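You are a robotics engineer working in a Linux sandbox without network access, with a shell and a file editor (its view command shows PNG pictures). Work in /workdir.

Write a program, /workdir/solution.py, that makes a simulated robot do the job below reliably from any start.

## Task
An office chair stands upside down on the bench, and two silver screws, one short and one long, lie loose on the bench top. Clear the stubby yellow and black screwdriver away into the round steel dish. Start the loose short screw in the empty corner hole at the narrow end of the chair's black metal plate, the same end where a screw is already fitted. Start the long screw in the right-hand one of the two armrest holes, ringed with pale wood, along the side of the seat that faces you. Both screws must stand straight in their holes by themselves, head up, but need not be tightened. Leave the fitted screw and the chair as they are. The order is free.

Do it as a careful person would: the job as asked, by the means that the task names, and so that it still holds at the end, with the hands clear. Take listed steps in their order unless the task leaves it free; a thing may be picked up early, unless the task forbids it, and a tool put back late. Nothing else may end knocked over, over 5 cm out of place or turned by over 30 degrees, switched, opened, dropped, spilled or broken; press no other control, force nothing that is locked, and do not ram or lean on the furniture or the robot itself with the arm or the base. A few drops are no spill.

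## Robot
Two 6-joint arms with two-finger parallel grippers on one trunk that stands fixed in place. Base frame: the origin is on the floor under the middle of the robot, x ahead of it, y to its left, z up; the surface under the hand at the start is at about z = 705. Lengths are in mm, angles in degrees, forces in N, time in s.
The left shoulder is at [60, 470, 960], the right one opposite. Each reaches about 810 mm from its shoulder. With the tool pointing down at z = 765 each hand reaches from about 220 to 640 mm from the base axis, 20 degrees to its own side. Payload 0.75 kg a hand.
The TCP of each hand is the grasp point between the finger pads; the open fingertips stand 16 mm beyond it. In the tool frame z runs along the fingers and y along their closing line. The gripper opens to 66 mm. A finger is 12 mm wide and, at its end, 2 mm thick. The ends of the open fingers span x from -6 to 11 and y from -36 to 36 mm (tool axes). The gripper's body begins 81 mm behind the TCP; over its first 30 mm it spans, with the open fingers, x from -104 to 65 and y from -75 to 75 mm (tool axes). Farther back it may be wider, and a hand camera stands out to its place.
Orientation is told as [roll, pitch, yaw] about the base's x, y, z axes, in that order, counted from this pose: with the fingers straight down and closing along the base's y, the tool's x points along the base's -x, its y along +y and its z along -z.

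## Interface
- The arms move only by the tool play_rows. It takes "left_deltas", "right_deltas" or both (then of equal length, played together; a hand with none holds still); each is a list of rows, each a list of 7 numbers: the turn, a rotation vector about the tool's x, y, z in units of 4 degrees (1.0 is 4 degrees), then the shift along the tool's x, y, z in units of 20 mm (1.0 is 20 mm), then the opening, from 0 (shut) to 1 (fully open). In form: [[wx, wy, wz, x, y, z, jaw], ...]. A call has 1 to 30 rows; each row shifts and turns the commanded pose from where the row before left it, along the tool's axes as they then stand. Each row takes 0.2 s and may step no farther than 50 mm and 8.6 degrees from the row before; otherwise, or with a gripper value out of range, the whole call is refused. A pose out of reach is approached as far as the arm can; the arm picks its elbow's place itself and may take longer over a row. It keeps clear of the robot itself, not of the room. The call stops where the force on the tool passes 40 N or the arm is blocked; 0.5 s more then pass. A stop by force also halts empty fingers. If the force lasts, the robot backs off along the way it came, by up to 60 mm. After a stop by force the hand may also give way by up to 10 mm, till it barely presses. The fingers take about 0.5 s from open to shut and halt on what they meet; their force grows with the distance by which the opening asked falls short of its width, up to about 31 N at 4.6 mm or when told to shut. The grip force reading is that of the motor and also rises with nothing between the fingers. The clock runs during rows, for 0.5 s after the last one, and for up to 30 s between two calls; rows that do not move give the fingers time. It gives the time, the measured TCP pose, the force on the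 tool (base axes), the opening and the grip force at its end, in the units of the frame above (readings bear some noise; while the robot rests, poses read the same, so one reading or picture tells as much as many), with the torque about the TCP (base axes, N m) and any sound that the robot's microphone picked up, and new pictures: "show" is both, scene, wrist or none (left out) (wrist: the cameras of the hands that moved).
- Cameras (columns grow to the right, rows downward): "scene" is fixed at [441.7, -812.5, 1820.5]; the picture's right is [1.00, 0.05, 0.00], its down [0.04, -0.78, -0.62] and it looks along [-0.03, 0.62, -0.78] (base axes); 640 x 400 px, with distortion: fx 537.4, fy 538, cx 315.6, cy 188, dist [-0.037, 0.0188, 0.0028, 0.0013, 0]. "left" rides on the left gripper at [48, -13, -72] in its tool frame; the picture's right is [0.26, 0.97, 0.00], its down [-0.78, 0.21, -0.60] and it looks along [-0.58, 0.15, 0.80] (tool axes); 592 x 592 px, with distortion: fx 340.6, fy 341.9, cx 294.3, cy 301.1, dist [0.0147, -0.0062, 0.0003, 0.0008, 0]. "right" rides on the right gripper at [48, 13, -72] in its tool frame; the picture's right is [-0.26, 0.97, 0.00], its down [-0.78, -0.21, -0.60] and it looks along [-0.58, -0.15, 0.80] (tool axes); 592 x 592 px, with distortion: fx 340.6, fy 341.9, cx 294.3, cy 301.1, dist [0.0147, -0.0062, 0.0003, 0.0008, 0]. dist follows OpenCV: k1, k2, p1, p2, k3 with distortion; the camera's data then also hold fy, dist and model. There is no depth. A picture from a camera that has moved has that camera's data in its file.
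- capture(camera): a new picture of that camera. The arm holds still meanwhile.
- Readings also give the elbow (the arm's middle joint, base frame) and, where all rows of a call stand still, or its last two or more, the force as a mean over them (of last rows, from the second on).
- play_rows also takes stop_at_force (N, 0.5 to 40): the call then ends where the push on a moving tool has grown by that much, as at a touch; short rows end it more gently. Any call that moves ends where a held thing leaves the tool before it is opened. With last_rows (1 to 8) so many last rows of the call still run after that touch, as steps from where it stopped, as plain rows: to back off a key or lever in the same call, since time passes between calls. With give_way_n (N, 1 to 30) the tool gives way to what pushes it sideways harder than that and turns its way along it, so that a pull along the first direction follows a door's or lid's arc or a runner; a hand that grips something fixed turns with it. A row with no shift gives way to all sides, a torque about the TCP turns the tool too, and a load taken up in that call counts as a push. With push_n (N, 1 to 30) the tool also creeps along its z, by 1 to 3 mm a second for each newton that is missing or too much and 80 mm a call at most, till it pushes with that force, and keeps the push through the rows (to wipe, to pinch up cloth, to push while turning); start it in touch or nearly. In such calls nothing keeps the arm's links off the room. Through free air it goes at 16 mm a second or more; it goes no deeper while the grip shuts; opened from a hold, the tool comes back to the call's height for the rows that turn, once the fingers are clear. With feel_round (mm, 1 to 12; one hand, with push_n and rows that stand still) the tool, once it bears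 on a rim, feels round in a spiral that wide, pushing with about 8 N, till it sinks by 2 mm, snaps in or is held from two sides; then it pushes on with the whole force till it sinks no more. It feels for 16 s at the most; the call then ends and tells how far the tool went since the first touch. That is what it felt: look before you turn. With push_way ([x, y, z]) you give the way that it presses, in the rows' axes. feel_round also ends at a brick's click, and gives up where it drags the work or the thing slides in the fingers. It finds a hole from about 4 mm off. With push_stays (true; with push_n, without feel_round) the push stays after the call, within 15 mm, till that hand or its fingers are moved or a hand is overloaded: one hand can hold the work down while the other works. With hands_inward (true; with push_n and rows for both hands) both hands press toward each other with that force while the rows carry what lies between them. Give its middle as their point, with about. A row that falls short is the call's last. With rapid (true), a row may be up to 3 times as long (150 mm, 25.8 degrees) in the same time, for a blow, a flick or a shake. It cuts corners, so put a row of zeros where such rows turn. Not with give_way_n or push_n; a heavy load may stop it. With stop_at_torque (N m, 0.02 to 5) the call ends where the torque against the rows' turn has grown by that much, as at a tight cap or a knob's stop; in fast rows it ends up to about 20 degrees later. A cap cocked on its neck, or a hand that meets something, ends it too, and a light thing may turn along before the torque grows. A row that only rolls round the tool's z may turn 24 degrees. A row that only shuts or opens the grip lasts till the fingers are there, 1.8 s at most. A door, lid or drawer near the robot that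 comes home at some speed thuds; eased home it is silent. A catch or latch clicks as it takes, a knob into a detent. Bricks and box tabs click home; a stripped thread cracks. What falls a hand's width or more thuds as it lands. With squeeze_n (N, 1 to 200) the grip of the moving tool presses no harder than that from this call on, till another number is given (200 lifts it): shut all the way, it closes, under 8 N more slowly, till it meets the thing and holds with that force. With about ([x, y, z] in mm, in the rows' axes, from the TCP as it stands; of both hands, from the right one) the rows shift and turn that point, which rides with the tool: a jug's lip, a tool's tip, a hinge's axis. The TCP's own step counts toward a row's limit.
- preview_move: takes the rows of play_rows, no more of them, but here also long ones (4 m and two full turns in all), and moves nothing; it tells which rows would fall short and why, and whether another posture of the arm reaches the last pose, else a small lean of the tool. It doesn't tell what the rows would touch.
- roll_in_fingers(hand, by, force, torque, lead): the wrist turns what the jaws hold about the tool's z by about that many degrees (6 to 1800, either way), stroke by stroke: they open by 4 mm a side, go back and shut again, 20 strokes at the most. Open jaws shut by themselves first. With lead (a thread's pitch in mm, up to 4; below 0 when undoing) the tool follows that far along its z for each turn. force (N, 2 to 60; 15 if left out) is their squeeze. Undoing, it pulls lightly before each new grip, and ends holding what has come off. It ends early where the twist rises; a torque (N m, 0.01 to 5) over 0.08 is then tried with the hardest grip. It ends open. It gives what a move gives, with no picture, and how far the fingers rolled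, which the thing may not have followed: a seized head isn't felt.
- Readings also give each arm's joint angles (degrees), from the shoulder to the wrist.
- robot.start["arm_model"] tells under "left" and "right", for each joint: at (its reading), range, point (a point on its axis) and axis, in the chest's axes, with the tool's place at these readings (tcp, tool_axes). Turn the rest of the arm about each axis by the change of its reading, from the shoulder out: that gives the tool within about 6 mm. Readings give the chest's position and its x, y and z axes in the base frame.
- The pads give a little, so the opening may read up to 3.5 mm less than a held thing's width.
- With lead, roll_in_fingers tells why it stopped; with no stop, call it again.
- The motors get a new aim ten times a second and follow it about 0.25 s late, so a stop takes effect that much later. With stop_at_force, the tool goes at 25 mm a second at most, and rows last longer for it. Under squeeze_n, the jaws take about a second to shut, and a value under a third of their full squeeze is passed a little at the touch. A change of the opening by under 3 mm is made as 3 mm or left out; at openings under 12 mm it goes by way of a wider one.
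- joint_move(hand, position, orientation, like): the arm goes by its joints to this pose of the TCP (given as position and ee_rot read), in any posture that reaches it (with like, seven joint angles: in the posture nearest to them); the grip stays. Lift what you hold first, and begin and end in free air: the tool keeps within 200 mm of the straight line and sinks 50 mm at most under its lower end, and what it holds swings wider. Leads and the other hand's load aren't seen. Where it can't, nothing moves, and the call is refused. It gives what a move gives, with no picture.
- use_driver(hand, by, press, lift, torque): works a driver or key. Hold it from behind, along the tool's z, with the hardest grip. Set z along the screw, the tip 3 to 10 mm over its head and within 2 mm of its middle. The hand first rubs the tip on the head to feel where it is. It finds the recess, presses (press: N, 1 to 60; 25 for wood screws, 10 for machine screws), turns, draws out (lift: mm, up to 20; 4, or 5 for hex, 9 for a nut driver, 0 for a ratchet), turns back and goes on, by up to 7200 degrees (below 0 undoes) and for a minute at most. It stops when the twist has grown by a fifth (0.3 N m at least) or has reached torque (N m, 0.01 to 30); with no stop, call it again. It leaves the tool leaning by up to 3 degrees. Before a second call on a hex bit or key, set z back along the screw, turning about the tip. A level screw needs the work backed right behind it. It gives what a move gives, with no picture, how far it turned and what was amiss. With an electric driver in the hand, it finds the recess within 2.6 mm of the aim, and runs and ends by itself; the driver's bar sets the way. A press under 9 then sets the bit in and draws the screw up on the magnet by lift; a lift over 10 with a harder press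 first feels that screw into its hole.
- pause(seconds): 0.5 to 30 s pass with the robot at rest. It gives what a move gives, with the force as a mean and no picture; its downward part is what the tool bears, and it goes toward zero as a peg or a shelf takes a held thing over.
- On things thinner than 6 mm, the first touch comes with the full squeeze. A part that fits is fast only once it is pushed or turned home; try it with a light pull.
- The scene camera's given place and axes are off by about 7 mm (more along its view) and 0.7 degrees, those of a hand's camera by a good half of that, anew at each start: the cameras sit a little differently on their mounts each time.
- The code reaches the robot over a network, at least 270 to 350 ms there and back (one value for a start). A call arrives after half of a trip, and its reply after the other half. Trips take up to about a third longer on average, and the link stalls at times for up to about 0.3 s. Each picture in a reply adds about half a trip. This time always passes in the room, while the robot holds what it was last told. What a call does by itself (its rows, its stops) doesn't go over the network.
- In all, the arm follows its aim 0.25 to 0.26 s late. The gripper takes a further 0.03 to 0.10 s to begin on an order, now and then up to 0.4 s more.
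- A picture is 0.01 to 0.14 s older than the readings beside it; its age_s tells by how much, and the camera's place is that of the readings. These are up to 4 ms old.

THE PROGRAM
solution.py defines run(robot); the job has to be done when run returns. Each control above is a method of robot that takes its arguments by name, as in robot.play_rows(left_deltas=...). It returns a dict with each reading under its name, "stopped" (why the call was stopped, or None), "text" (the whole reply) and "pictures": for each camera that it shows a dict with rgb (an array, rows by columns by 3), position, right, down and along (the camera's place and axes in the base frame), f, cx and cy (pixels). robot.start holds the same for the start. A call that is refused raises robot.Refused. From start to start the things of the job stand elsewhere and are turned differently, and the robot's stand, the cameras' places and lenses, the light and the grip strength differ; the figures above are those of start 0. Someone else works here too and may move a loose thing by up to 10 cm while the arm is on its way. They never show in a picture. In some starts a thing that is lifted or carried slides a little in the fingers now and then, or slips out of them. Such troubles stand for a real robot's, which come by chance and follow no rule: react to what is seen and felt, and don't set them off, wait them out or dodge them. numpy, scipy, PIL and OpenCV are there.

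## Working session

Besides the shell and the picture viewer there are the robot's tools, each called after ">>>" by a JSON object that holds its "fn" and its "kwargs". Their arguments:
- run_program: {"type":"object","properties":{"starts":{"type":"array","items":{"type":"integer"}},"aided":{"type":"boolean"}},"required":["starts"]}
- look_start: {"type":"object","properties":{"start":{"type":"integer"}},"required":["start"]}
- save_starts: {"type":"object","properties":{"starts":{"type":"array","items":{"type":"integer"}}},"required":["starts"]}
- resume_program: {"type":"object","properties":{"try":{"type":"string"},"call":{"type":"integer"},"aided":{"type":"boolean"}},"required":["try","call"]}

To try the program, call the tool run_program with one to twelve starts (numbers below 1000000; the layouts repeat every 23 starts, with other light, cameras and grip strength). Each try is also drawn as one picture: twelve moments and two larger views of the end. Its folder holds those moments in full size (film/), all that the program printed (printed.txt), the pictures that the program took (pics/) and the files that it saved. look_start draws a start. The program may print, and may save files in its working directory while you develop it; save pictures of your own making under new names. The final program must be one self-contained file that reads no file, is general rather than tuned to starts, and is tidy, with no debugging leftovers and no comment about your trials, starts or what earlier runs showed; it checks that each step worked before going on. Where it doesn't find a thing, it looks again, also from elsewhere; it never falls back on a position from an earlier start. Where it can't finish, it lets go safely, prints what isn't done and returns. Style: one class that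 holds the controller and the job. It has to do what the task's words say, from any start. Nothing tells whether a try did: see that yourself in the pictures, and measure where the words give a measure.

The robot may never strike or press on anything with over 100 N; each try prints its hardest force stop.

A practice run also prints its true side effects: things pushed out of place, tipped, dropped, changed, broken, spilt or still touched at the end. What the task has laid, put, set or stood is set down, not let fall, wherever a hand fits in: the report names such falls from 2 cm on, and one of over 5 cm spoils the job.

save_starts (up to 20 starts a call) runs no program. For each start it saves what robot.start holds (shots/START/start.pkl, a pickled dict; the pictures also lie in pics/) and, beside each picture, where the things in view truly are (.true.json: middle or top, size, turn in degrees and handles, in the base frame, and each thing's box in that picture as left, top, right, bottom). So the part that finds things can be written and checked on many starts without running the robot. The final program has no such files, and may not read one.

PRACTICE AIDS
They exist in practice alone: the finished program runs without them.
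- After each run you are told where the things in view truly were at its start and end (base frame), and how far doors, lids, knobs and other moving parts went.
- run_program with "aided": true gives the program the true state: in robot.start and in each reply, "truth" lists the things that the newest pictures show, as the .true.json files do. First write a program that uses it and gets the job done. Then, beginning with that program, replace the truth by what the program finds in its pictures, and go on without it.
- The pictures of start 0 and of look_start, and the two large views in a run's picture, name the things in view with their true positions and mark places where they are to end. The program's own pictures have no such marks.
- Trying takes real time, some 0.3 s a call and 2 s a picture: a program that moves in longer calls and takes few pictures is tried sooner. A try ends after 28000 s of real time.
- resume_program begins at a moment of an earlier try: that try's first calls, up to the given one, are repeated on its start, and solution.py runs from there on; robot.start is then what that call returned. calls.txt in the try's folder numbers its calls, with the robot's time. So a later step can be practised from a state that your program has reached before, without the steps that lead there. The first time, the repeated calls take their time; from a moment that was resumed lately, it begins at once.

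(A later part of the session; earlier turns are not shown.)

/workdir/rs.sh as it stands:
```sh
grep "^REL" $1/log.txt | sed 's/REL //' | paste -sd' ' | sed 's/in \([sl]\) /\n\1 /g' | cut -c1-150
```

>>> {"fn": "run_program", "kwargs": {"starts": [69,77,80,79,73,89,81,90], "aided": true}}

```text
start 69: the program ran to its end; ended at 2649 s after 1776 calls; force stops 0; side effects: none; picture: runs/063_start69/film.png
truly, at the start (base frame, mm): stubby screwdriver middle [515.0, -56.0, 801.0], turned -17.0 degrees; screw dish middle [298.0, -227.0, 718.0], turned 56.0 degrees; short screw middle [364.0, 169.0, 710.0], turned 0.0 degrees; near left plate hole top [641.0, 80.0, 780.0], turned -102.0 degrees; long screw middle [335.0, 86.0, 710.0], turned -90.0 degrees; near right armrest hole top [510.0, -65.0, 780.0], turned -102.0 degrees; castor middle [399.0, -2.0, 1167.0], turned -102.0 degrees; castor socket middle [567.0, -296.0, 1135.0], turned to 0.0 degrees (shut 0.0, open 360.0); gas lift middle [700.0, -27.0, 1061.0], slid to -0.0 (shut -100.0, open 0.0); tension knob middle [700.0, -101.0, 852.0], turned to 360.0 degrees (shut 0.0, open 1440.0); castor middle [645.0, 251.0, 1167.0], turned -102.0 degrees; five-star base middle [700.0, -27.0, 1120.0], turned to -0.0 degrees (shut 0.0, open 360.0); tilt housing middle [700.0, -34.0, 840.0], turned to -0.0 degrees (shut 0.0, open 12.0); tilt mechanism middle [700.0, -21.0, 803.0], turned -90.0 degrees; chair seat middle [718.0, -13.0, 745.0], turned -102.0 degrees
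truly, at the end (base frame, mm): stubby screwdriver middle [304.0, -233.0, 725.0], turned -10.0 degrees; screw dish middle [298.0, -227.0, 718.0], turned 56.0 degrees; short screw middle [643.0, 80.0, 793.0], turned 160.0 degrees; near left plate hole top [641.0, 80.0, 780.0], turned -102.0 degrees; long screw middle [508.0, -65.0, 797.0], turned -124.0 degrees; near right armrest hole top [510.0, -65.0, 780.0], turned -102.0 degrees; castor middle [399.0, -2.0, 1166.0], turned -102.0 degrees
truly, parts that move: castor socket turns from 0 (shut) to 360 (open) degrees: 0 at the start, 0 to 0 on the way, 0 at the end; gas lift slides from -100 (shut) to 0 (open) mm: -0 at the start, -0.5 to -0 on the way, -0.5 at the end; tension knob turns from 0 (shut) to 1440 (open) degrees: 360 at the start, 360 to 360 on the way, 360 at the end; five-star base turns from 0 (shut) to 360 (open) degrees: -0 at the start, -0 to -0 on the way, -0 at the end; tilt housing turns from 0 (shut) to 12 (open) degrees: -0 at the start, -0 to -0 on the way, -0 at the end; height lever turns from 0 (shut) to 12 (open) degrees: -0 at the start, -0 to -0 on the way, -0 at the end
3032 s

start 77: the program ran to its end; ended at 1143 s after 671 calls; force stops 0; side effects: none; picture: runs/063_start77/film.png
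truly, at the start (base frame, mm): stubby screwdriver middle [465.0, -56.0, 801.0], turned -17.0 degrees; screw dish middle [248.0, -111.0, 718.0], turned 120.0 degrees; short screw middle [314.0, 169.0, 710.0], turned 0.0 degrees; near left plate hole top [591.0, 80.0, 780.0], turned -102.0 degrees; long screw middle [285.0, 86.0, 710.0], turned -90.0 degrees; near right armrest hole top [460.0, -65.0, 780.0], turned -102.0 degrees; castor middle [349.0, -2.0, 1167.0], turned -102.0 degrees; castor socket middle [518.0, -296.0, 1135.0], turned to 0.0 degrees (shut 0.0, open 360.0); gas lift middle [650.0, -27.0, 1061.0], slid to -0.0 (shut -100.0, open 0.0); five-star base middle [650.0, -27.0, 1120.0], turned to -0.0 degrees (shut 0.0, open 360.0); red screwdriver middle [644.0, 143.0, 800.0], turned 174.0 degrees; tilt housing middle [650.0, -34.0, 840.0], turned to -0.0 degrees (shut 0.0, open 12.0); tilt mechanism middle [650.0, -21.0, 803.0], turned -90.0 degrees; short screw middle [709.0, 80.0, 779.0], turned -82.0 degrees; tension knob middle [650.0, -101.0, 852.0], turned to 360.0 degrees (shut 0.0, open 1440.0); chair seat middle [668.0, -13.0, 745.0], turned -102.0 degrees
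truly, at the end (base frame, mm): stubby screwdriver middle [243.0, -119.0, 726.0], turned -42.0 degrees; screw dish middle [248.0, -111.0, 718.0], turned 120.0 degrees; short screw middle [590.0, 81.0, 793.0], turned 102.0 degrees; near left plate hole top [591.0, 80.0, 780.0], turned -102.0 degrees; long screw middle [459.0, -66.0, 797.0], turned 83.0 degrees; near right armrest hole top [460.0, -65.0, 780.0], turned -102.0 degrees; castor middle [349.0, -2.0, 1167.0], turned -102.0 degrees; castor socket middle [518.0, -296.0, 1135.0], turned to -0.0 degrees (shut 0.0, open 360.0)
truly, parts that move: castor socket turns from 0 (shut) to 360 (open) degrees: 0 at the start, 0 to 0 on the way, -0 at the end; gas lift slides from -100 (shut) to 0 (open) mm: -0 at the start, -0.1 to -0 on the way, -0.1 at the end; five-star base turns from 0 (shut) to 360 (open) degrees: -0 at the start, -0 to -0 on the way, -0 at the end; tilt housing turns from 0 (shut) to 12 (open) degrees: -0 at the start, -0 to -0 on the way, -0 at the end; tension knob turns from 0 (shut) to 1440 (open) degrees: 360 at the start, 360 to 360 on the way, 360 at the end; height lever turns from 0 (shut) to 12 (open) degrees: -0 at the start, -0 to -0 on the way, -0 at the end
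1236 s

start 80: the program ran to its end; ended at 2729 s after 1800 calls; force stops 0; side effects: screw long is still touched; picture: runs/063_start80/film.png
truly, at the start (base frame, mm): stubby screwdriver middle [465.0, -106.0, 801.0], turned -17.0 degrees; screw dish middle [263.0, -283.0, 718.0], turned -68.0 degrees; short screw middle [314.0, 119.0, 710.0], turned 0.0 degrees; near left plate hole top [591.0, 30.0, 780.0], turned -102.0 degrees; long screw middle [285.0, 36.0, 710.0], turned -90.0 degrees; near right armrest hole top [460.0, -115.0, 780.0], turned -102.0 degrees; castor middle [349.0, -52.0, 1167.0], turned -102.0 degrees; castor socket middle [517.0, -346.0, 1135.0], turned to 0.0 degrees (shut 0.0, open 360.0); castor middle [595.0, 201.0, 1167.0], turned -102.0 degrees; gas lift middle [650.0, -77.0, 1061.0], slid to -0.0 (shut -100.0, open 0.0); five-star base middle [650.0, -77.0, 1120.0], turned to -0.0 degrees (shut 0.0, open 360.0); tension knob middle [650.0, -151.0, 852.0], turned to 360.0 degrees (shut 0.0, open 1440.0); tilt housing middle [650.0, -84.0, 840.0], turned to -0.0 degrees (shut 0.0, open 12.0); tilt mechanism middle [650.0, -71.0, 803.0], turned -90.0 degrees; red screwdriver middle [644.0, 93.0, 800.0], turned 174.0 degrees; chair seat middle [668.0, -63.0, 745.0], turned -102.0 degrees
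truly, at the end (base frame, mm): stubby screwdriver middle [264.0, -279.0, 726.0], turned 159.0 degrees; screw dish middle [263.0, -283.0, 718.0], turned -68.0 degrees; short screw middle [590.0, 28.0, 793.0], turned 74.0 degrees; near left plate hole top [591.0, 30.0, 780.0], turned -102.0 degrees; long screw middle [461.0, -115.0, 801.0], turned -178.0 degrees; near right armrest hole top [460.0, -115.0, 780.0], turned -102.0 degrees; tilt housing middle [650.0, -84.0, 840.0], turned to -0.0 degrees (shut 0.0, open 12.0); tension knob middle [650.0, -151.0, 852.0], turned to 360.0 degrees (shut 0.0, open 1440.0); tilt mechanism middle [650.0, -71.0, 803.0], turned -90.0 degrees; chair seat middle [668.0, -63.0, 745.0], turned -102.0 degrees; short screw middle [709.0, 30.0, 779.0], turned -82.0 degrees; height lever middle [747.0, -52.0, 845.0], turned to -0.0 degrees (shut 0.0, open 12.0); gas lift middle [650.0, -77.0, 1060.0], slid to -0.5 (shut -100.0, open 0.0); red screwdriver middle [644.0, 93.0, 800.0], turned 174.0 degrees; five-star base middle [650.0, -77.0, 1120.0], turned to -0.0 degrees (shut 0.0, open 360.0); castor middle [349.0, -52.0, 1166.0], turned -102.0 degrees
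truly, parts that move: castor socket turns from 0 (shut) to 360 (open) degrees: 0 at the start, 0 to 0 on the way, 0 at the end; gas lift slides from -100 (shut) to 0 (open) mm: -0 at the start, -0.5 to -0 on the way, -0.5 at the end; five-star base turns from 0 (shut) to 360 (open) degrees: -0 at the start, -0 to -0 on the way, -0 at the end; tension knob turns from 0 (shut) to 1440 (open) degrees: 360 at the start, 360 to 360 on the way, 360 at the end; tilt housing turns from 0 (shut) to 12 (open) degrees: -0 at the start, -0 to -0 on the way, -0 at the end; height lever turns from 0 (shut) to 12 (open) degrees: -0 at the start, -0 to -0 on the way, -0 at the end
3059 s

start 79: the program ran to its end; ended at 2852 s after 1800 calls; force stops 2, the hardest at 40 N; side effects: screw short is still touched; picture: runs/063_start79/film.png
truly, at the start (base frame, mm): stubby screwdriver middle [465.0, -156.0, 801.0], turned -17.0 degrees; screw dish middle [264.0, -198.0, 718.0], turned 171.0 degrees; short screw middle [314.0, 69.0, 710.0], turned 0.0 degrees; near left plate hole top [591.0, -20.0, 780.0], turned -102.0 degrees; long screw middle [285.0, -14.0, 710.0], turned -90.0 degrees; near right armrest hole top [460.0, -165.0, 780.0], turned -102.0 degrees; castor middle [349.0, -102.0, 1167.0], turned -102.0 degrees; gas lift middle [650.0, -127.0, 1061.0], slid to -0.0 (shut -100.0, open 0.0); tension knob middle [650.0, -201.0, 852.0], turned to 360.0 degrees (shut 0.0, open 1440.0); five-star base middle [650.0, -127.0, 1120.0], turned to -0.0 degrees (shut 0.0, open 360.0); castor middle [595.0, 151.0, 1167.0], turned -102.0 degrees; tilt housing middle [650.0, -134.0, 840.0], turned to -0.0 degrees (shut 0.0, open 12.0); tilt mechanism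 middle [650.0, -121.0, 803.0], turned -90.0 degrees; chair seat middle [668.0, -113.0, 745.0], turned -102.0 degrees; height lever middle [747.0, -102.0, 845.0], turned to -0.0 degrees (shut 0.0, open 12.0); red screwdriver middle [644.0, 43.0, 800.0], turned 174.0 degrees
truly, at the end (base frame, mm): stubby screwdriver middle [268.0, -198.0, 726.0], turned -13.0 degrees; screw dish middle [264.0, -198.0, 718.0], turned 171.0 degrees; short screw middle [603.0, -21.0, 801.0], turned 153.0 degrees; near left plate hole top [591.0, -20.0, 780.0], turned -102.0 degrees; long screw middle [462.0, -167.0, 797.0], turned -109.0 degrees; near right armrest hole top [460.0, -165.0, 780.0], turned -102.0 degrees; short screw middle [709.0, -20.0, 779.0], turned -82.0 degrees; red screwdriver middle [644.0, 43.0, 800.0], turned 173.0 degrees; tilt mechanism middle [650.0, -121.0, 803.0], turned -90.0 degrees; tilt housing middle [650.0, -134.0, 840.0], turned to -0.0 degrees (shut 0.0, open 12.0); chair seat middle [668.0, -113.0, 745.0], turned -102.0 degrees; height lever middle [747.0, -102.0, 845.0], turned to -0.0 degrees (shut 0.0, open 12.0); tension knob middle [650.0, -201.0, 852.0], turned to 360.0 degrees (shut 0.0, open 1440.0); gas lift middle [650.0, -127.0, 1060.0], slid to -0.5 (shut -100.0, open 0.0); five-star base middle [650.0, -127.0, 1120.0], turned to -0.0 degrees (shut 0.0, open 360.0); castor middle [349.0, -102.0, 1166.0], turned -102.0 degrees
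truly, parts that move: gas lift slides from -100 (shut) to 0 (open) mm: -0 at the start, -0.5 to -0 on the way, -0.5 at the end; tension knob turns from 0 (shut) to 1440 (open) degrees: 360 at the start, 360 to 360 on the way, 360 at the end; five-star base turns from 0 (shut) to 360 (open) degrees: -0 at the start, -0 to -0 on the way, -0 at the end; tilt housing turns from 0 (shut) to 12 (open) degrees: -0 at the start, -0 to -0 on the way, -0 at the end; height lever turns from 0 (shut) to 12 (open) degrees: -0 at the start, -0 to -0 on the way, -0 at the end
3236 s

start 73: the program ran to its end; ended at 2825 s after 1800 calls; force stops 0; side effects: screw long is still touched; picture: runs/063_start73/film.png
truly, at the start (base frame, mm): stubby screwdriver middle [515.0, 44.0, 801.0], turned -17.0 degrees; screw dish middle [303.0, -51.0, 718.0], turned -79.0 degrees; short screw middle [364.0, 269.0, 710.0], turned 0.0 degrees; near left plate hole top [641.0, 180.0, 780.0], turned -102.0 degrees; long screw middle [335.0, 186.0, 710.0], turned -90.0 degrees; near right armrest hole top [510.0, 35.0, 780.0], turned -102.0 degrees; spray bottle trigger middle [654.0, -656.0, 930.0], turned to -0.0 degrees (shut 0.0, open 20.0); rubber mallet middle [535.0, -520.0, 734.0], turned -88.0 degrees; castor middle [399.0, 98.0, 1167.0], turned -102.0 degrees; castor middle [645.0, 351.0, 1167.0], turned -102.0 degrees; spray bottle middle [690.0, -650.0, 840.0], turned 10.0 degrees; sticky roll middle [638.0, -522.0, 731.0], turned to 0.0 degrees (shut 0.0, open 360.0); lint roller middle [635.0, -471.0, 731.0], turned -86.0 degrees; gas lift middle [700.0, 73.0, 1061.0], slid to -0.0 (shut -100.0, open 0.0); five-star base middle [700.0, 73.0,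 1120.0], turned to -0.0 degrees (shut 0.0, open 360.0); red screwdriver middle [694.0, 243.0, 800.0], turned 174.0 degrees
truly, at the end (base frame, mm): stubby screwdriver middle [304.0, -58.0, 725.0], turned -103.0 degrees; screw dish middle [303.0, -51.0, 718.0], turned -79.0 degrees; short screw middle [641.0, 181.0, 793.0], turned 164.0 degrees; near left plate hole top [641.0, 180.0, 780.0], turned -102.0 degrees; long screw middle [510.0, 35.0, 797.0], turned 148.0 degrees; near right armrest hole top [510.0, 35.0, 780.0], turned -102.0 degrees; tilt housing middle [700.0, 66.0, 840.0], turned to -0.0 degrees (shut 0.0, open 12.0); tilt mechanism middle [700.0, 79.0, 803.0], turned -90.0 degrees; tension knob middle [700.0, -2.0, 852.0], turned to 360.0 degrees (shut 0.0, open 1440.0); chair seat middle [718.0, 87.0, 745.0], turned -102.0 degrees; short screw middle [759.0, 180.0, 779.0], turned -82.0 degrees; height lever middle [797.0, 98.0, 845.0], turned to -0.0 degrees (shut 0.0, open 12.0); gas lift middle [700.0, 73.0, 1060.0], slid to -0.5 (shut -100.0, open 0.0); red screwdriver middle [694.0, 243.0, 800.0], turned 174.0 degrees; five-star base middle [700.0, 73.0, 1120.0], turned to -0.0 degrees (shut 0.0, open 360.0); castor middle [400.0, 98.0, 1166.0], turned -102.0 degrees
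truly, parts that move: spray bottle trigger turns from 0 (shut) to 20 (open) degrees: -0 at the start, -0 to -0 on the way, -0 at the end; sticky roll turns from 0 (shut) to 360 (open) degrees: 0 at the start, 0 to 0 on the way, 0 at the end; gas lift slides from -100 (shut) to 0 (open) mm: -0 at the start, -0.5 to -0 on the way, -0.5 at the end; five-star base turns from 0 (shut) to 360 (open) degrees: -0 at the start, -0 to -0 on the way, -0 at the end; tension knob turns from 0 (shut) to 1440 (open) degrees: 360 at the start, 360 to 360 on the way, 360 at the end; tilt housing turns from 0 (shut) to 12 (open) degrees: -0 at the start, -0 to -0 on the way, -0 at the end; height lever turns from 0 (shut) to 12 (open) degrees: -0 at the start, -0 to -0 on the way, -0 at the end
3079 s

start 89: the simulator could not run this start; take another

start 81: the program ran to its end; ended at 2626 s after 1345 calls; force stops 0; side effects: none; picture: runs/063_start81/film.png
truly, at the start (base frame, mm): stubby screwdriver middle [465.0, -106.0, 801.0], turned -17.0 degrees; screw dish middle [259.0, -157.0, 718.0], turned 21.0 degrees; short screw middle [314.0, 119.0, 710.0], turned 0.0 degrees; near left plate hole top [591.0, 30.0, 780.0], turned -102.0 degrees; long screw middle [285.0, 36.0, 710.0], turned -90.0 degrees; near right armrest hole top [460.0, -115.0, 780.0], turned -102.0 degrees; castor middle [349.0, -52.0, 1167.0], turned -102.0 degrees; castor socket middle [518.0, -346.0, 1135.0], turned to 0.0 degrees (shut 0.0, open 360.0); gas lift middle [650.0, -77.0, 1061.0], slid to -0.0 (shut -100.0, open 0.0); five-star base middle [650.0, -77.0, 1120.0], turned to -0.0 degrees (shut 0.0, open 360.0); castor middle [595.0, 201.0, 1167.0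], turned -102.0 degrees; tension knob middle [650.0, -151.0, 852.0], turned to 360.0 degrees (shut 0.0, open 1440.0); tilt housing middle [650.0, -84.0, 840.0], turned to -0.0 degrees (shut 0.0, open 12.0); tilt mechanism middle [650.0, -71.0, 803.0], turned -90.0 degrees; chair seat middle [668.0, -63.0, 745.0], turned -102.0 degrees; red screwdriver middle [644.0, 93.0, 800.0], turned 174.0 degrees
truly, at the end (base frame, mm): stubby screwdriver middle [253.0, -154.0, 726.0], turned 30.0 degrees; screw dish middle [259.0, -157.0, 718.0], turned 21.0 degrees; short screw middle [431.0, 161.0, 710.0], turned 157.0 degrees; near left plate hole top [591.0, 30.0, 780.0], turned -102.0 degrees; long screw middle [460.0, -116.0, 797.0], turned 175.0 degrees; near right armrest hole top [460.0, -115.0, 780.0], turned -102.0 degrees; castor middle [349.0, -54.0, 1167.0], turned -102.0 degrees; castor socket middle [520.0, -347.0, 1135.0], turned to 0.0 degrees (shut 0.0, open 360.0)
truly, parts that move: castor socket turns from 0 (shut) to 360 (open) degrees: 0 at the start, 0 to 0 on the way, 0 at the end; gas lift slides from -100 (shut) to 0 (open) mm: -0 at the start, -0.2 to -0 on the way, -0.2 at the end; five-star base turns from 0 (shut) to 360 (open) degrees: -0 at the start, -0 to 0.4 on the way, 0.4 at the end; tension knob turns from 0 (shut) to 1440 (open) degrees: 360 at the start, 360 to 360 on the way, 360 at the end; tilt housing turns from 0 (shut) to 12 (open) degrees: -0 at the start, -0 to -0 on the way, -0 at the end; height lever turns from 0 (shut) to 12 (open) degrees: -0 at the start, -0 to -0 on the way, -0 at the end
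2686 s

start 90: the program ran to its end; ended at 2714 s after 1800 calls; force stops 6, the hardest at 40 N; side effects: screw short is still touched; picture: runs/063_start90/film.png
truly, at the start (base frame, mm): stubby screwdriver middle [465.0, -156.0, 801.0], turned -17.0 degrees; screw dish middle [253.0, -228.0, 718.0], turned -160.0 degrees; short screw middle [314.0, 69.0, 710.0], turned 0.0 degrees; near left plate hole top [591.0, -20.0, 780.0], turned -102.0 degrees; long screw middle [285.0, -14.0, 710.0], turned -90.0 degrees; near right armrest hole top [460.0, -165.0, 780.0], turned -102.0 degrees; castor middle [349.0, -102.0, 1167.0], turned -102.0 degrees; castor socket middle [517.0, -396.0, 1135.0], turned to 0.0 degrees (shut 0.0, open 360.0); gas lift middle [650.0, -127.0, 1061.0], slid to -0.0 (shut -100.0, open 0.0); five-star base middle [650.0, -127.0, 1120.0], turned to -0.0 degrees (shut 0.0, open 360.0); tension knob middle [650.0, -201.0, 852.0], turned to 360.0 degrees (shut 0.0, open 1440.0); tilt housing middle [650.0, -134.0, 840.0], turned to -0.0 degrees (shut 0.0, open 12.0); tilt mechanism middle [650.0, -121.0, 803.0], turned -90.0 degrees; red screwdriver middle [644.0, 43.0, 800.0], turned 174.0 degrees
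truly, at the end (base frame, mm): stubby screwdriver middle [253.0, -232.0, 726.0], turned -76.0 degrees; screw dish middle [252.0, -224.0, 718.0], turned -160.0 degrees; short screw middle [593.0, -20.0, 828.0], turned 153.0 degrees; near left plate hole top [591.0, -20.0, 780.0], turned -102.0 degrees; long screw middle [285.0, -14.0, 710.0], turned -90.0 degrees; near right armrest hole top [460.0, -165.0, 780.0], turned -102.0 degrees; tilt housing middle [650.0, -134.0, 840.0], turned to -0.0 degrees (shut 0.0, open 12.0); tilt mechanism middle [650.0, -121.0, 803.0], turned -90.0 degrees; red screwdriver middle [644.0, 43.0, 800.0], turned 174.0 degrees; short screw middle [709.0, -20.0, 779.0], turned -82.0 degrees; chair seat middle [668.0, -113.0, 745.0], turned -102.0 degrees; height lever middle [747.0, -102.0, 845.0], turned to -0.0 degrees (shut 0.0, open 12.0); tension knob middle [650.0, -201.0, 852.0], turned to 360.0 degrees (shut 0.0, open 1440.0); gas lift middle [650.0, -127.0, 1060.0], slid to -0.6 (shut -100.0, open 0.0); five-star base middle [650.0, -127.0, 1120.0], turned to -0.0 degrees (shut 0.0, open 360.0); castor middle [349.0, -102.0, 1166.0], turned -102.0 degrees
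truly, parts that move: castor socket turns from 0 (shut) to 360 (open) degrees: 0 at the start, 0 to 0 on the way, 0 at the end; gas lift slides from -100 (shut) to 0 (open) mm: -0 at the start, -0.6 to -0 on the way, -0.6 at the end; five-star base turns from 0 (shut) to 360 (open) degrees: -0 at the start, -0 to -0 on the way, -0 at the end; tension knob turns from 0 (shut) to 1440 (open) degrees: 360 at the start, 360 to 360 on the way, 360 at the end; tilt housing turns from 0 (shut) to 12 (open) degrees: -0 at the start, -0 to -0 on the way, -0 at the end; height lever turns from 0 (shut) to 12 (open) degrees: -0 at the start, -0 to -0 on the way, -0 at the end
3165 s
```

```bash
cd /workdir; for r in 69 77 80 79 73 81 90; do echo "== $r"; sh ov.sh runs/063_start$r; done
```

```text
== 69

[driver @35] pick
[short @107] pick IN(2)@152-228 see13/t12 out IN(2)@274-357 see7/t11 out IN(2)@401-482 see6/t7
[long @514] handy pick pick MISS(6)@628-870 back pick IN(6)@936-1163 see14/t13 out IN(6)@1221-1434 see19/t19 out IN(2)@1504-1572 see11/t12 out IN(2)@1637-1713 see6/t6
[driver @1752]
[short @1758] see6/t7
[long @1767] see6/t6
The job is done.
== 77

[driver @35] pick
[short @107] pick IN(3)@184-291 see9/t9 out IN(2)@334-400 see6/t4
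[long @422] handy pick pick IN(2)@534-617 see4/t2
[driver @651]
[short @655] see6/t4
[long @663] see4/t2
The job is done.
== 80

[driver @35] pick
[short @114] pick MISS(2)@155-226 back pick IN(3)@305-395 see8/t7 out IN(3)@445-556 see12/t11 out IN(2)@607-663 see10/t12 out MISS(2)@710-800 back pick IN(2)@860-935 see8/t5 out IN(2)@991-1062 see1/t3
[long @1086] handy pick pick IN(3)@1219-1325 see8/t7 out IN(3)@1369-1498 see11/t12 out IN(3)@1542-1637 see12/t14 out
== 79

[driver @35] pick
[short @98] pick IN(3)@141-244 see2/t2
[long @268] handy pick pick IN(2)@386-457 see14/t13 out see11/t13 out IN(4)@542-679 see11/t13 out IN(2)@731-807 see18/t18 out IN(2)@862-940 see7/t5
[driver @964]
[short @968] see16/t18 out MISS(6)@991-1342 back pick IN(4)@1410-1559 see13/t11 out !!STOP stopped in row @1662 !!STOP stopped in row @1662 IN(2)@1624-1709 see17/t17 out see17/t17 out see17/t17 out
== 73

[driver @35] pick back pick back pick back pick back pickNONE@358 pick back pick back pick back FAIL: it would not stay in the dish
[short @587] pick IN(6)@659-887 see14/t14 out IN(2)@950-1020 see5/t3
[long @1049] handy pick pick IN(3)@1192-1312 see7/t7
[driver @1351] pick back pick
[short @1518] see5/t3
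[long @1526] see15/t15 out IN(2)@1554-1626 see10/t13 out IN(3)@1687-1786
== 81

[driver @35] pick
[short @111] pick MISS(5)@158-376 back handy pick pickNONE@511 pickNONE@524 pickNONE@555 pickNONE@568 pickNONE@581 pickNONE@594 pickNONE@607 pick MISS(6)@656-911 back handy pickNONE@960 handy FAIL: no hand can move the short screw
[long @1022] handy pick pick IN(2)@1140-1211 see4/t3
[driver @1232]
[short @1237] handy pickNONE@1252 handy pickNONE@1266 handy pickNONE@1278 handy FAIL: no hand can move the short screw
[long @1336] see4/t3
The short screw is not started: no hand can move the short screw.
== 90

[driver @35] pickNONE@46 pick
[short @117] pick IN(3)@160-253 see15/t17 out !!STOP stopped in row @284 IN(3)@287-401 see13/t14 out !!STOP stopped in row @569 !!STOP stopped in row @569 !!STOP stopped in row @569 !!STOP stopped in row @647 !!STOP stopped in row @647 MISS(6)@466-692 back pick IN(2)@802-855 see13/t13 out IN(4)@899-1055 see12/t12 out IN(2)@1108-1173 see12/t14 out IN(6)@1224-1419 see11/t8 out IN(2)@1471-1555 see9/t6 out
```

```bash
cd /workdir; for r in 69 77 80 79 73 81 90; do echo "== $r"; sh rs.sh runs/063_start$r | sed 's/side [^ ]* t[0-9]* z[0-9]* //; s/ z7/ /g' ; done; grep -h "set_jaws\[15" runs/063_start69/log.txt | head -3; grep -B1 -h "set_jaws\[15" runs/063_start69/log.txt | head -1
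```

```text
== 69

s [0.5,0.9,18.7] t1 96 back [0.8,0.7,17.7] t1 95 seen [4.9,-12.3] t12 
s [-0.,-0.2,18.5] t3 96 back [0.6,0.7,16.4] t2 93 seen [-7.,1.2] t11 
s [0.7,-0.7,18.5] t8 96 back [1.1,1.1,15.8] t4 93 seen [-5.6,1.8] t7 
l [0.3,0.1,29.4] t2 99 back [1.7,1.1,25.2] t4 97 seen [3.8,13.7] t13 
l [0.4,-0.,28.8] t1 99 back [0.7,2.3,24.7] t7 97 seen [-10.4,16.2] t19 
l [0.4,-0.3,29.4] t6 99 back [0.4,0.9,25.9] t7 97 seen [-11.2,2.2] t12 
l [0.6,0.4,29.5] t3 99 back [0.7,2.3,26.6] t6 97 seen [-0.5,6.2] t6 seen [-6.,1.1] t7 seen [-0.8,6.1] t6
== 77

s [1.,1.1,18.5] t3 95 back [1.,1.1,17.2] t4 94 seen [1.6,8.9] t9 
s [-0.4,0.2,18.] t1 95 back [0.6,0.9,16.] t3 93 seen [2.4,5.1] t4 
l [0.9,0.7,28.7] t2 99 back [1.6,1.6,25.] t1 97 seen [-3.1,1.7] t2 seen [1.7,5.6] t4 seen [-3.3,1.9] t2
== 80

s [0.4,0.2,18.7] t3 96 back [0.9,0.7,15.8] t6 93 seen [6.4,5.2] t7 
s [0.5,0.5,18.1] t4 95 back [1.4,0.9,15.8] t2 93 seen [7.2,9.7] t11 
s [0.1,0.6,18.3] t5 95 back [0.7,0.7,16.5] t4 94 seen [-10.1,1.1] t12 
s [0.3,-0.1,18.4] t1 96 back [1.1,1.,15.3] t5 93 seen [6.7,4.5] t5 
s [-0.2,0.2,17.6] t6 95 back [0.6,0.9,14.5] t3 93 seen [0.04,0.7] t3 
l [1.3,1.1,29.3] t2 99 back [1.5,1.1,28.5] t3 98 seen [6.2,5.4] t7 
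l [0.7,0.7,29.4] t5 z800 back [0.8,1.1,27.7] t4 98 seen [-10.8,-1.2] t12 
l [0.8,0.5,29.3] t4 99 back [0.9,2.,25.6] t5 97 seen [-11.3,-3.4] t14
== 79

s [0.4,0.4,17.8] t3 95 back [0.8,0.5,15.4] t2 93 seen [-0.94,1.75] t2 
l [-0.4,0.5,29.6] t2 z800 back [1.,1.5,25.6] t5 97 seen [2.2,13.2] t13 seen [-10.4,1.9] t13 
l [-0.3,-0.3,29.] t6 99 back [1.2,1.7,25.5] t5 97 seen [-10.9,-1.] t13 
l [0.6,0.4,29.3] t4 z800 back [1.2,1.7,27.4] t5 98 seen [12.8,12.5] t18 
l [0.,0.7,29.2] t3 99 back [0.9,1.7,27.] t3 97 seen [-2.,6.3] t5 seen [-6.7,-14.3] t18 
s [0.7,0.,18.4] t1 95 back [0.8,1.2,15.2] t4 93 seen [12.4,2.6] t11 
s [0.7,0.4,16.5] t3 93 back [0.8,0.4,18.1] t2 95 seen [14.5,8.9] t17 seen [14.9,8.4] t17 seen [14.6,9.6] t17
== 73

s [0.8,-0.6,18.6] t1 95 back [1.2,1.,16.5] t6 93 seen [12.4,5.3] t14 
s [-0.,0.6,18.4] t4 95 back [1.1,0.8,16.] t3 93 seen [2.4,4.7] t3 
l [0.6,0.1,28.1] t1 98 back [1.2,2.,25.5] t5 97 seen [6.6,1.9] t7 seen [1.7,4.9] t3 seen [11.2,10.1] t15 
l [-0.4,-0.7,29.5] t8 99 back [1.,2.,24.9] t5 97 seen [-9.9,3.4] t13 
l [1.3,0.6,29.6] t4 99 side [2.6,1.,27.7] t2 97
== 81

l [0.3,0.5,29.6] t1 99 back [0.8,1.3,28.2] t2 98 seen [1.2,3.4] t3 seen [0.5,3.9] t3
== 90

s [1.4,1.,18.7] t2 96 back [1.4,0.8,17.7] t2 95 seen [-8.6,-12.6] t17 
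s [1.,-0.6,15.6] t4 93 back [-0.5,3.4,13.6] t11 93 seen [-0.1,13.1] t14 
s [1.2,0.8,18.2] t1 95 back [1.,0.9,18.1] t4 95 seen [9.2,9.2] t13 
s [0.8,-0.2,18.6] t5 96 back [1.,1.4,15.3] t7 93 seen [10.9,3.6] t12 
s [0.2,0.4,18.4] t4 96 back [0.4,1.1,17.9] t1 95 seen [-4.8,-11.4] t14 
s [0.9,0.4,18.5] t1 96 back [1.2,1.,17.3] t5 95 seen [8.3,6.9] t8 
s [0.4,-0.1,18.4] t10 95 back [0.6,1.5,15.2] t5 93 seen [-8.6,-0.8] t6
  set_jaws[15] = 15.10 @236 3s
  set_jaws[15] = 15.40 @371 3s
  set_jaws[15] = 15.10 @502 2s
  set_jaws[0] = 12.20 @235 3s
```

```bash
cd /workdir; ls; wc -l parts/*.py; cat mk.sh; cat full.py
```

```text
__pycache__
cand0.pkl
cand1.pkl
core.py
crop.py
dev
dj.py
dv.py
dx.py
e1.py
e2.py
ed.py
fing.pkl
full.py
holes.pkl
hovers.pkl
insp.pkl
insp2.pkl
job.py
lg.sh
lib.py
lying.pkl
lying_res.pkl
m.png
m2.png
m_left.png
m_right.png
m_scene.png
mk.sh
mont.py
o.png
o.txt
ov.sh
parts
parts_v1
parts_v46
parts_v55
parts_v59
parts_v60
parts_watch
pics
plot.py
rel.py
rl.sh
rs.sh
runs
shots
si.sh
si2.sh
slim.py
sm.sh
solution.py
start0
strips.pkl
t0.py
t1.py
t10.py
t11.py
t12.py
t13.py
t14.py
t15.py
t16.py
t17.py
t18.py
t19.py
t2.py
t20.py
t21.py
t22.py
t23.py
t24.py
t25.py
t26.py
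t27.py
t28.py
t29.py
t3.py
t30.py
t31.py
t32.py
t33.py
t34.py
t35.py
t36.py
t4.py
t40.py
t41.py
t42.py
t43.py
t44.py
t45.py
t46.py
t47.py
t5.py
t50.py
t51.py
t52.py
t53.py
t54.py
t55.py
t56.py
t57.py
t58.py
t59.py
t6.py
t60.py
t61.py
t62.py
t63.py
t64.py
t65.py
t66.py
t67.py
t68.py
t69.py
t7.py
t70.py
t71.py
t72.py
t73.py
t74.py
t75.py
t76.py
t77.py
t78.py
t79.py
t8.py
t80.py
t81.py
t82.py
t9.py
t90.py
t91.py
t92.py
t93.py
tab.py
tr.py
v.png
v2.png
x_rel.py
x_watch.py
  161 parts/00_head.py
   61 parts/10_kin.py
  113 parts/20_motion.py
  130 parts/30_plan.py
  122 parts/40_cam.py
  296 parts/50_find.py
  272 parts/60_steps.py
  257 parts/70_screws.py
 1412 total
cat /workdir/parts/*.py > /workdir/job.py
import sys; sys.path.insert(0,'/workdir')
from dj import *
def run(robot): dev_run(robot,lambda j: j.work())
```

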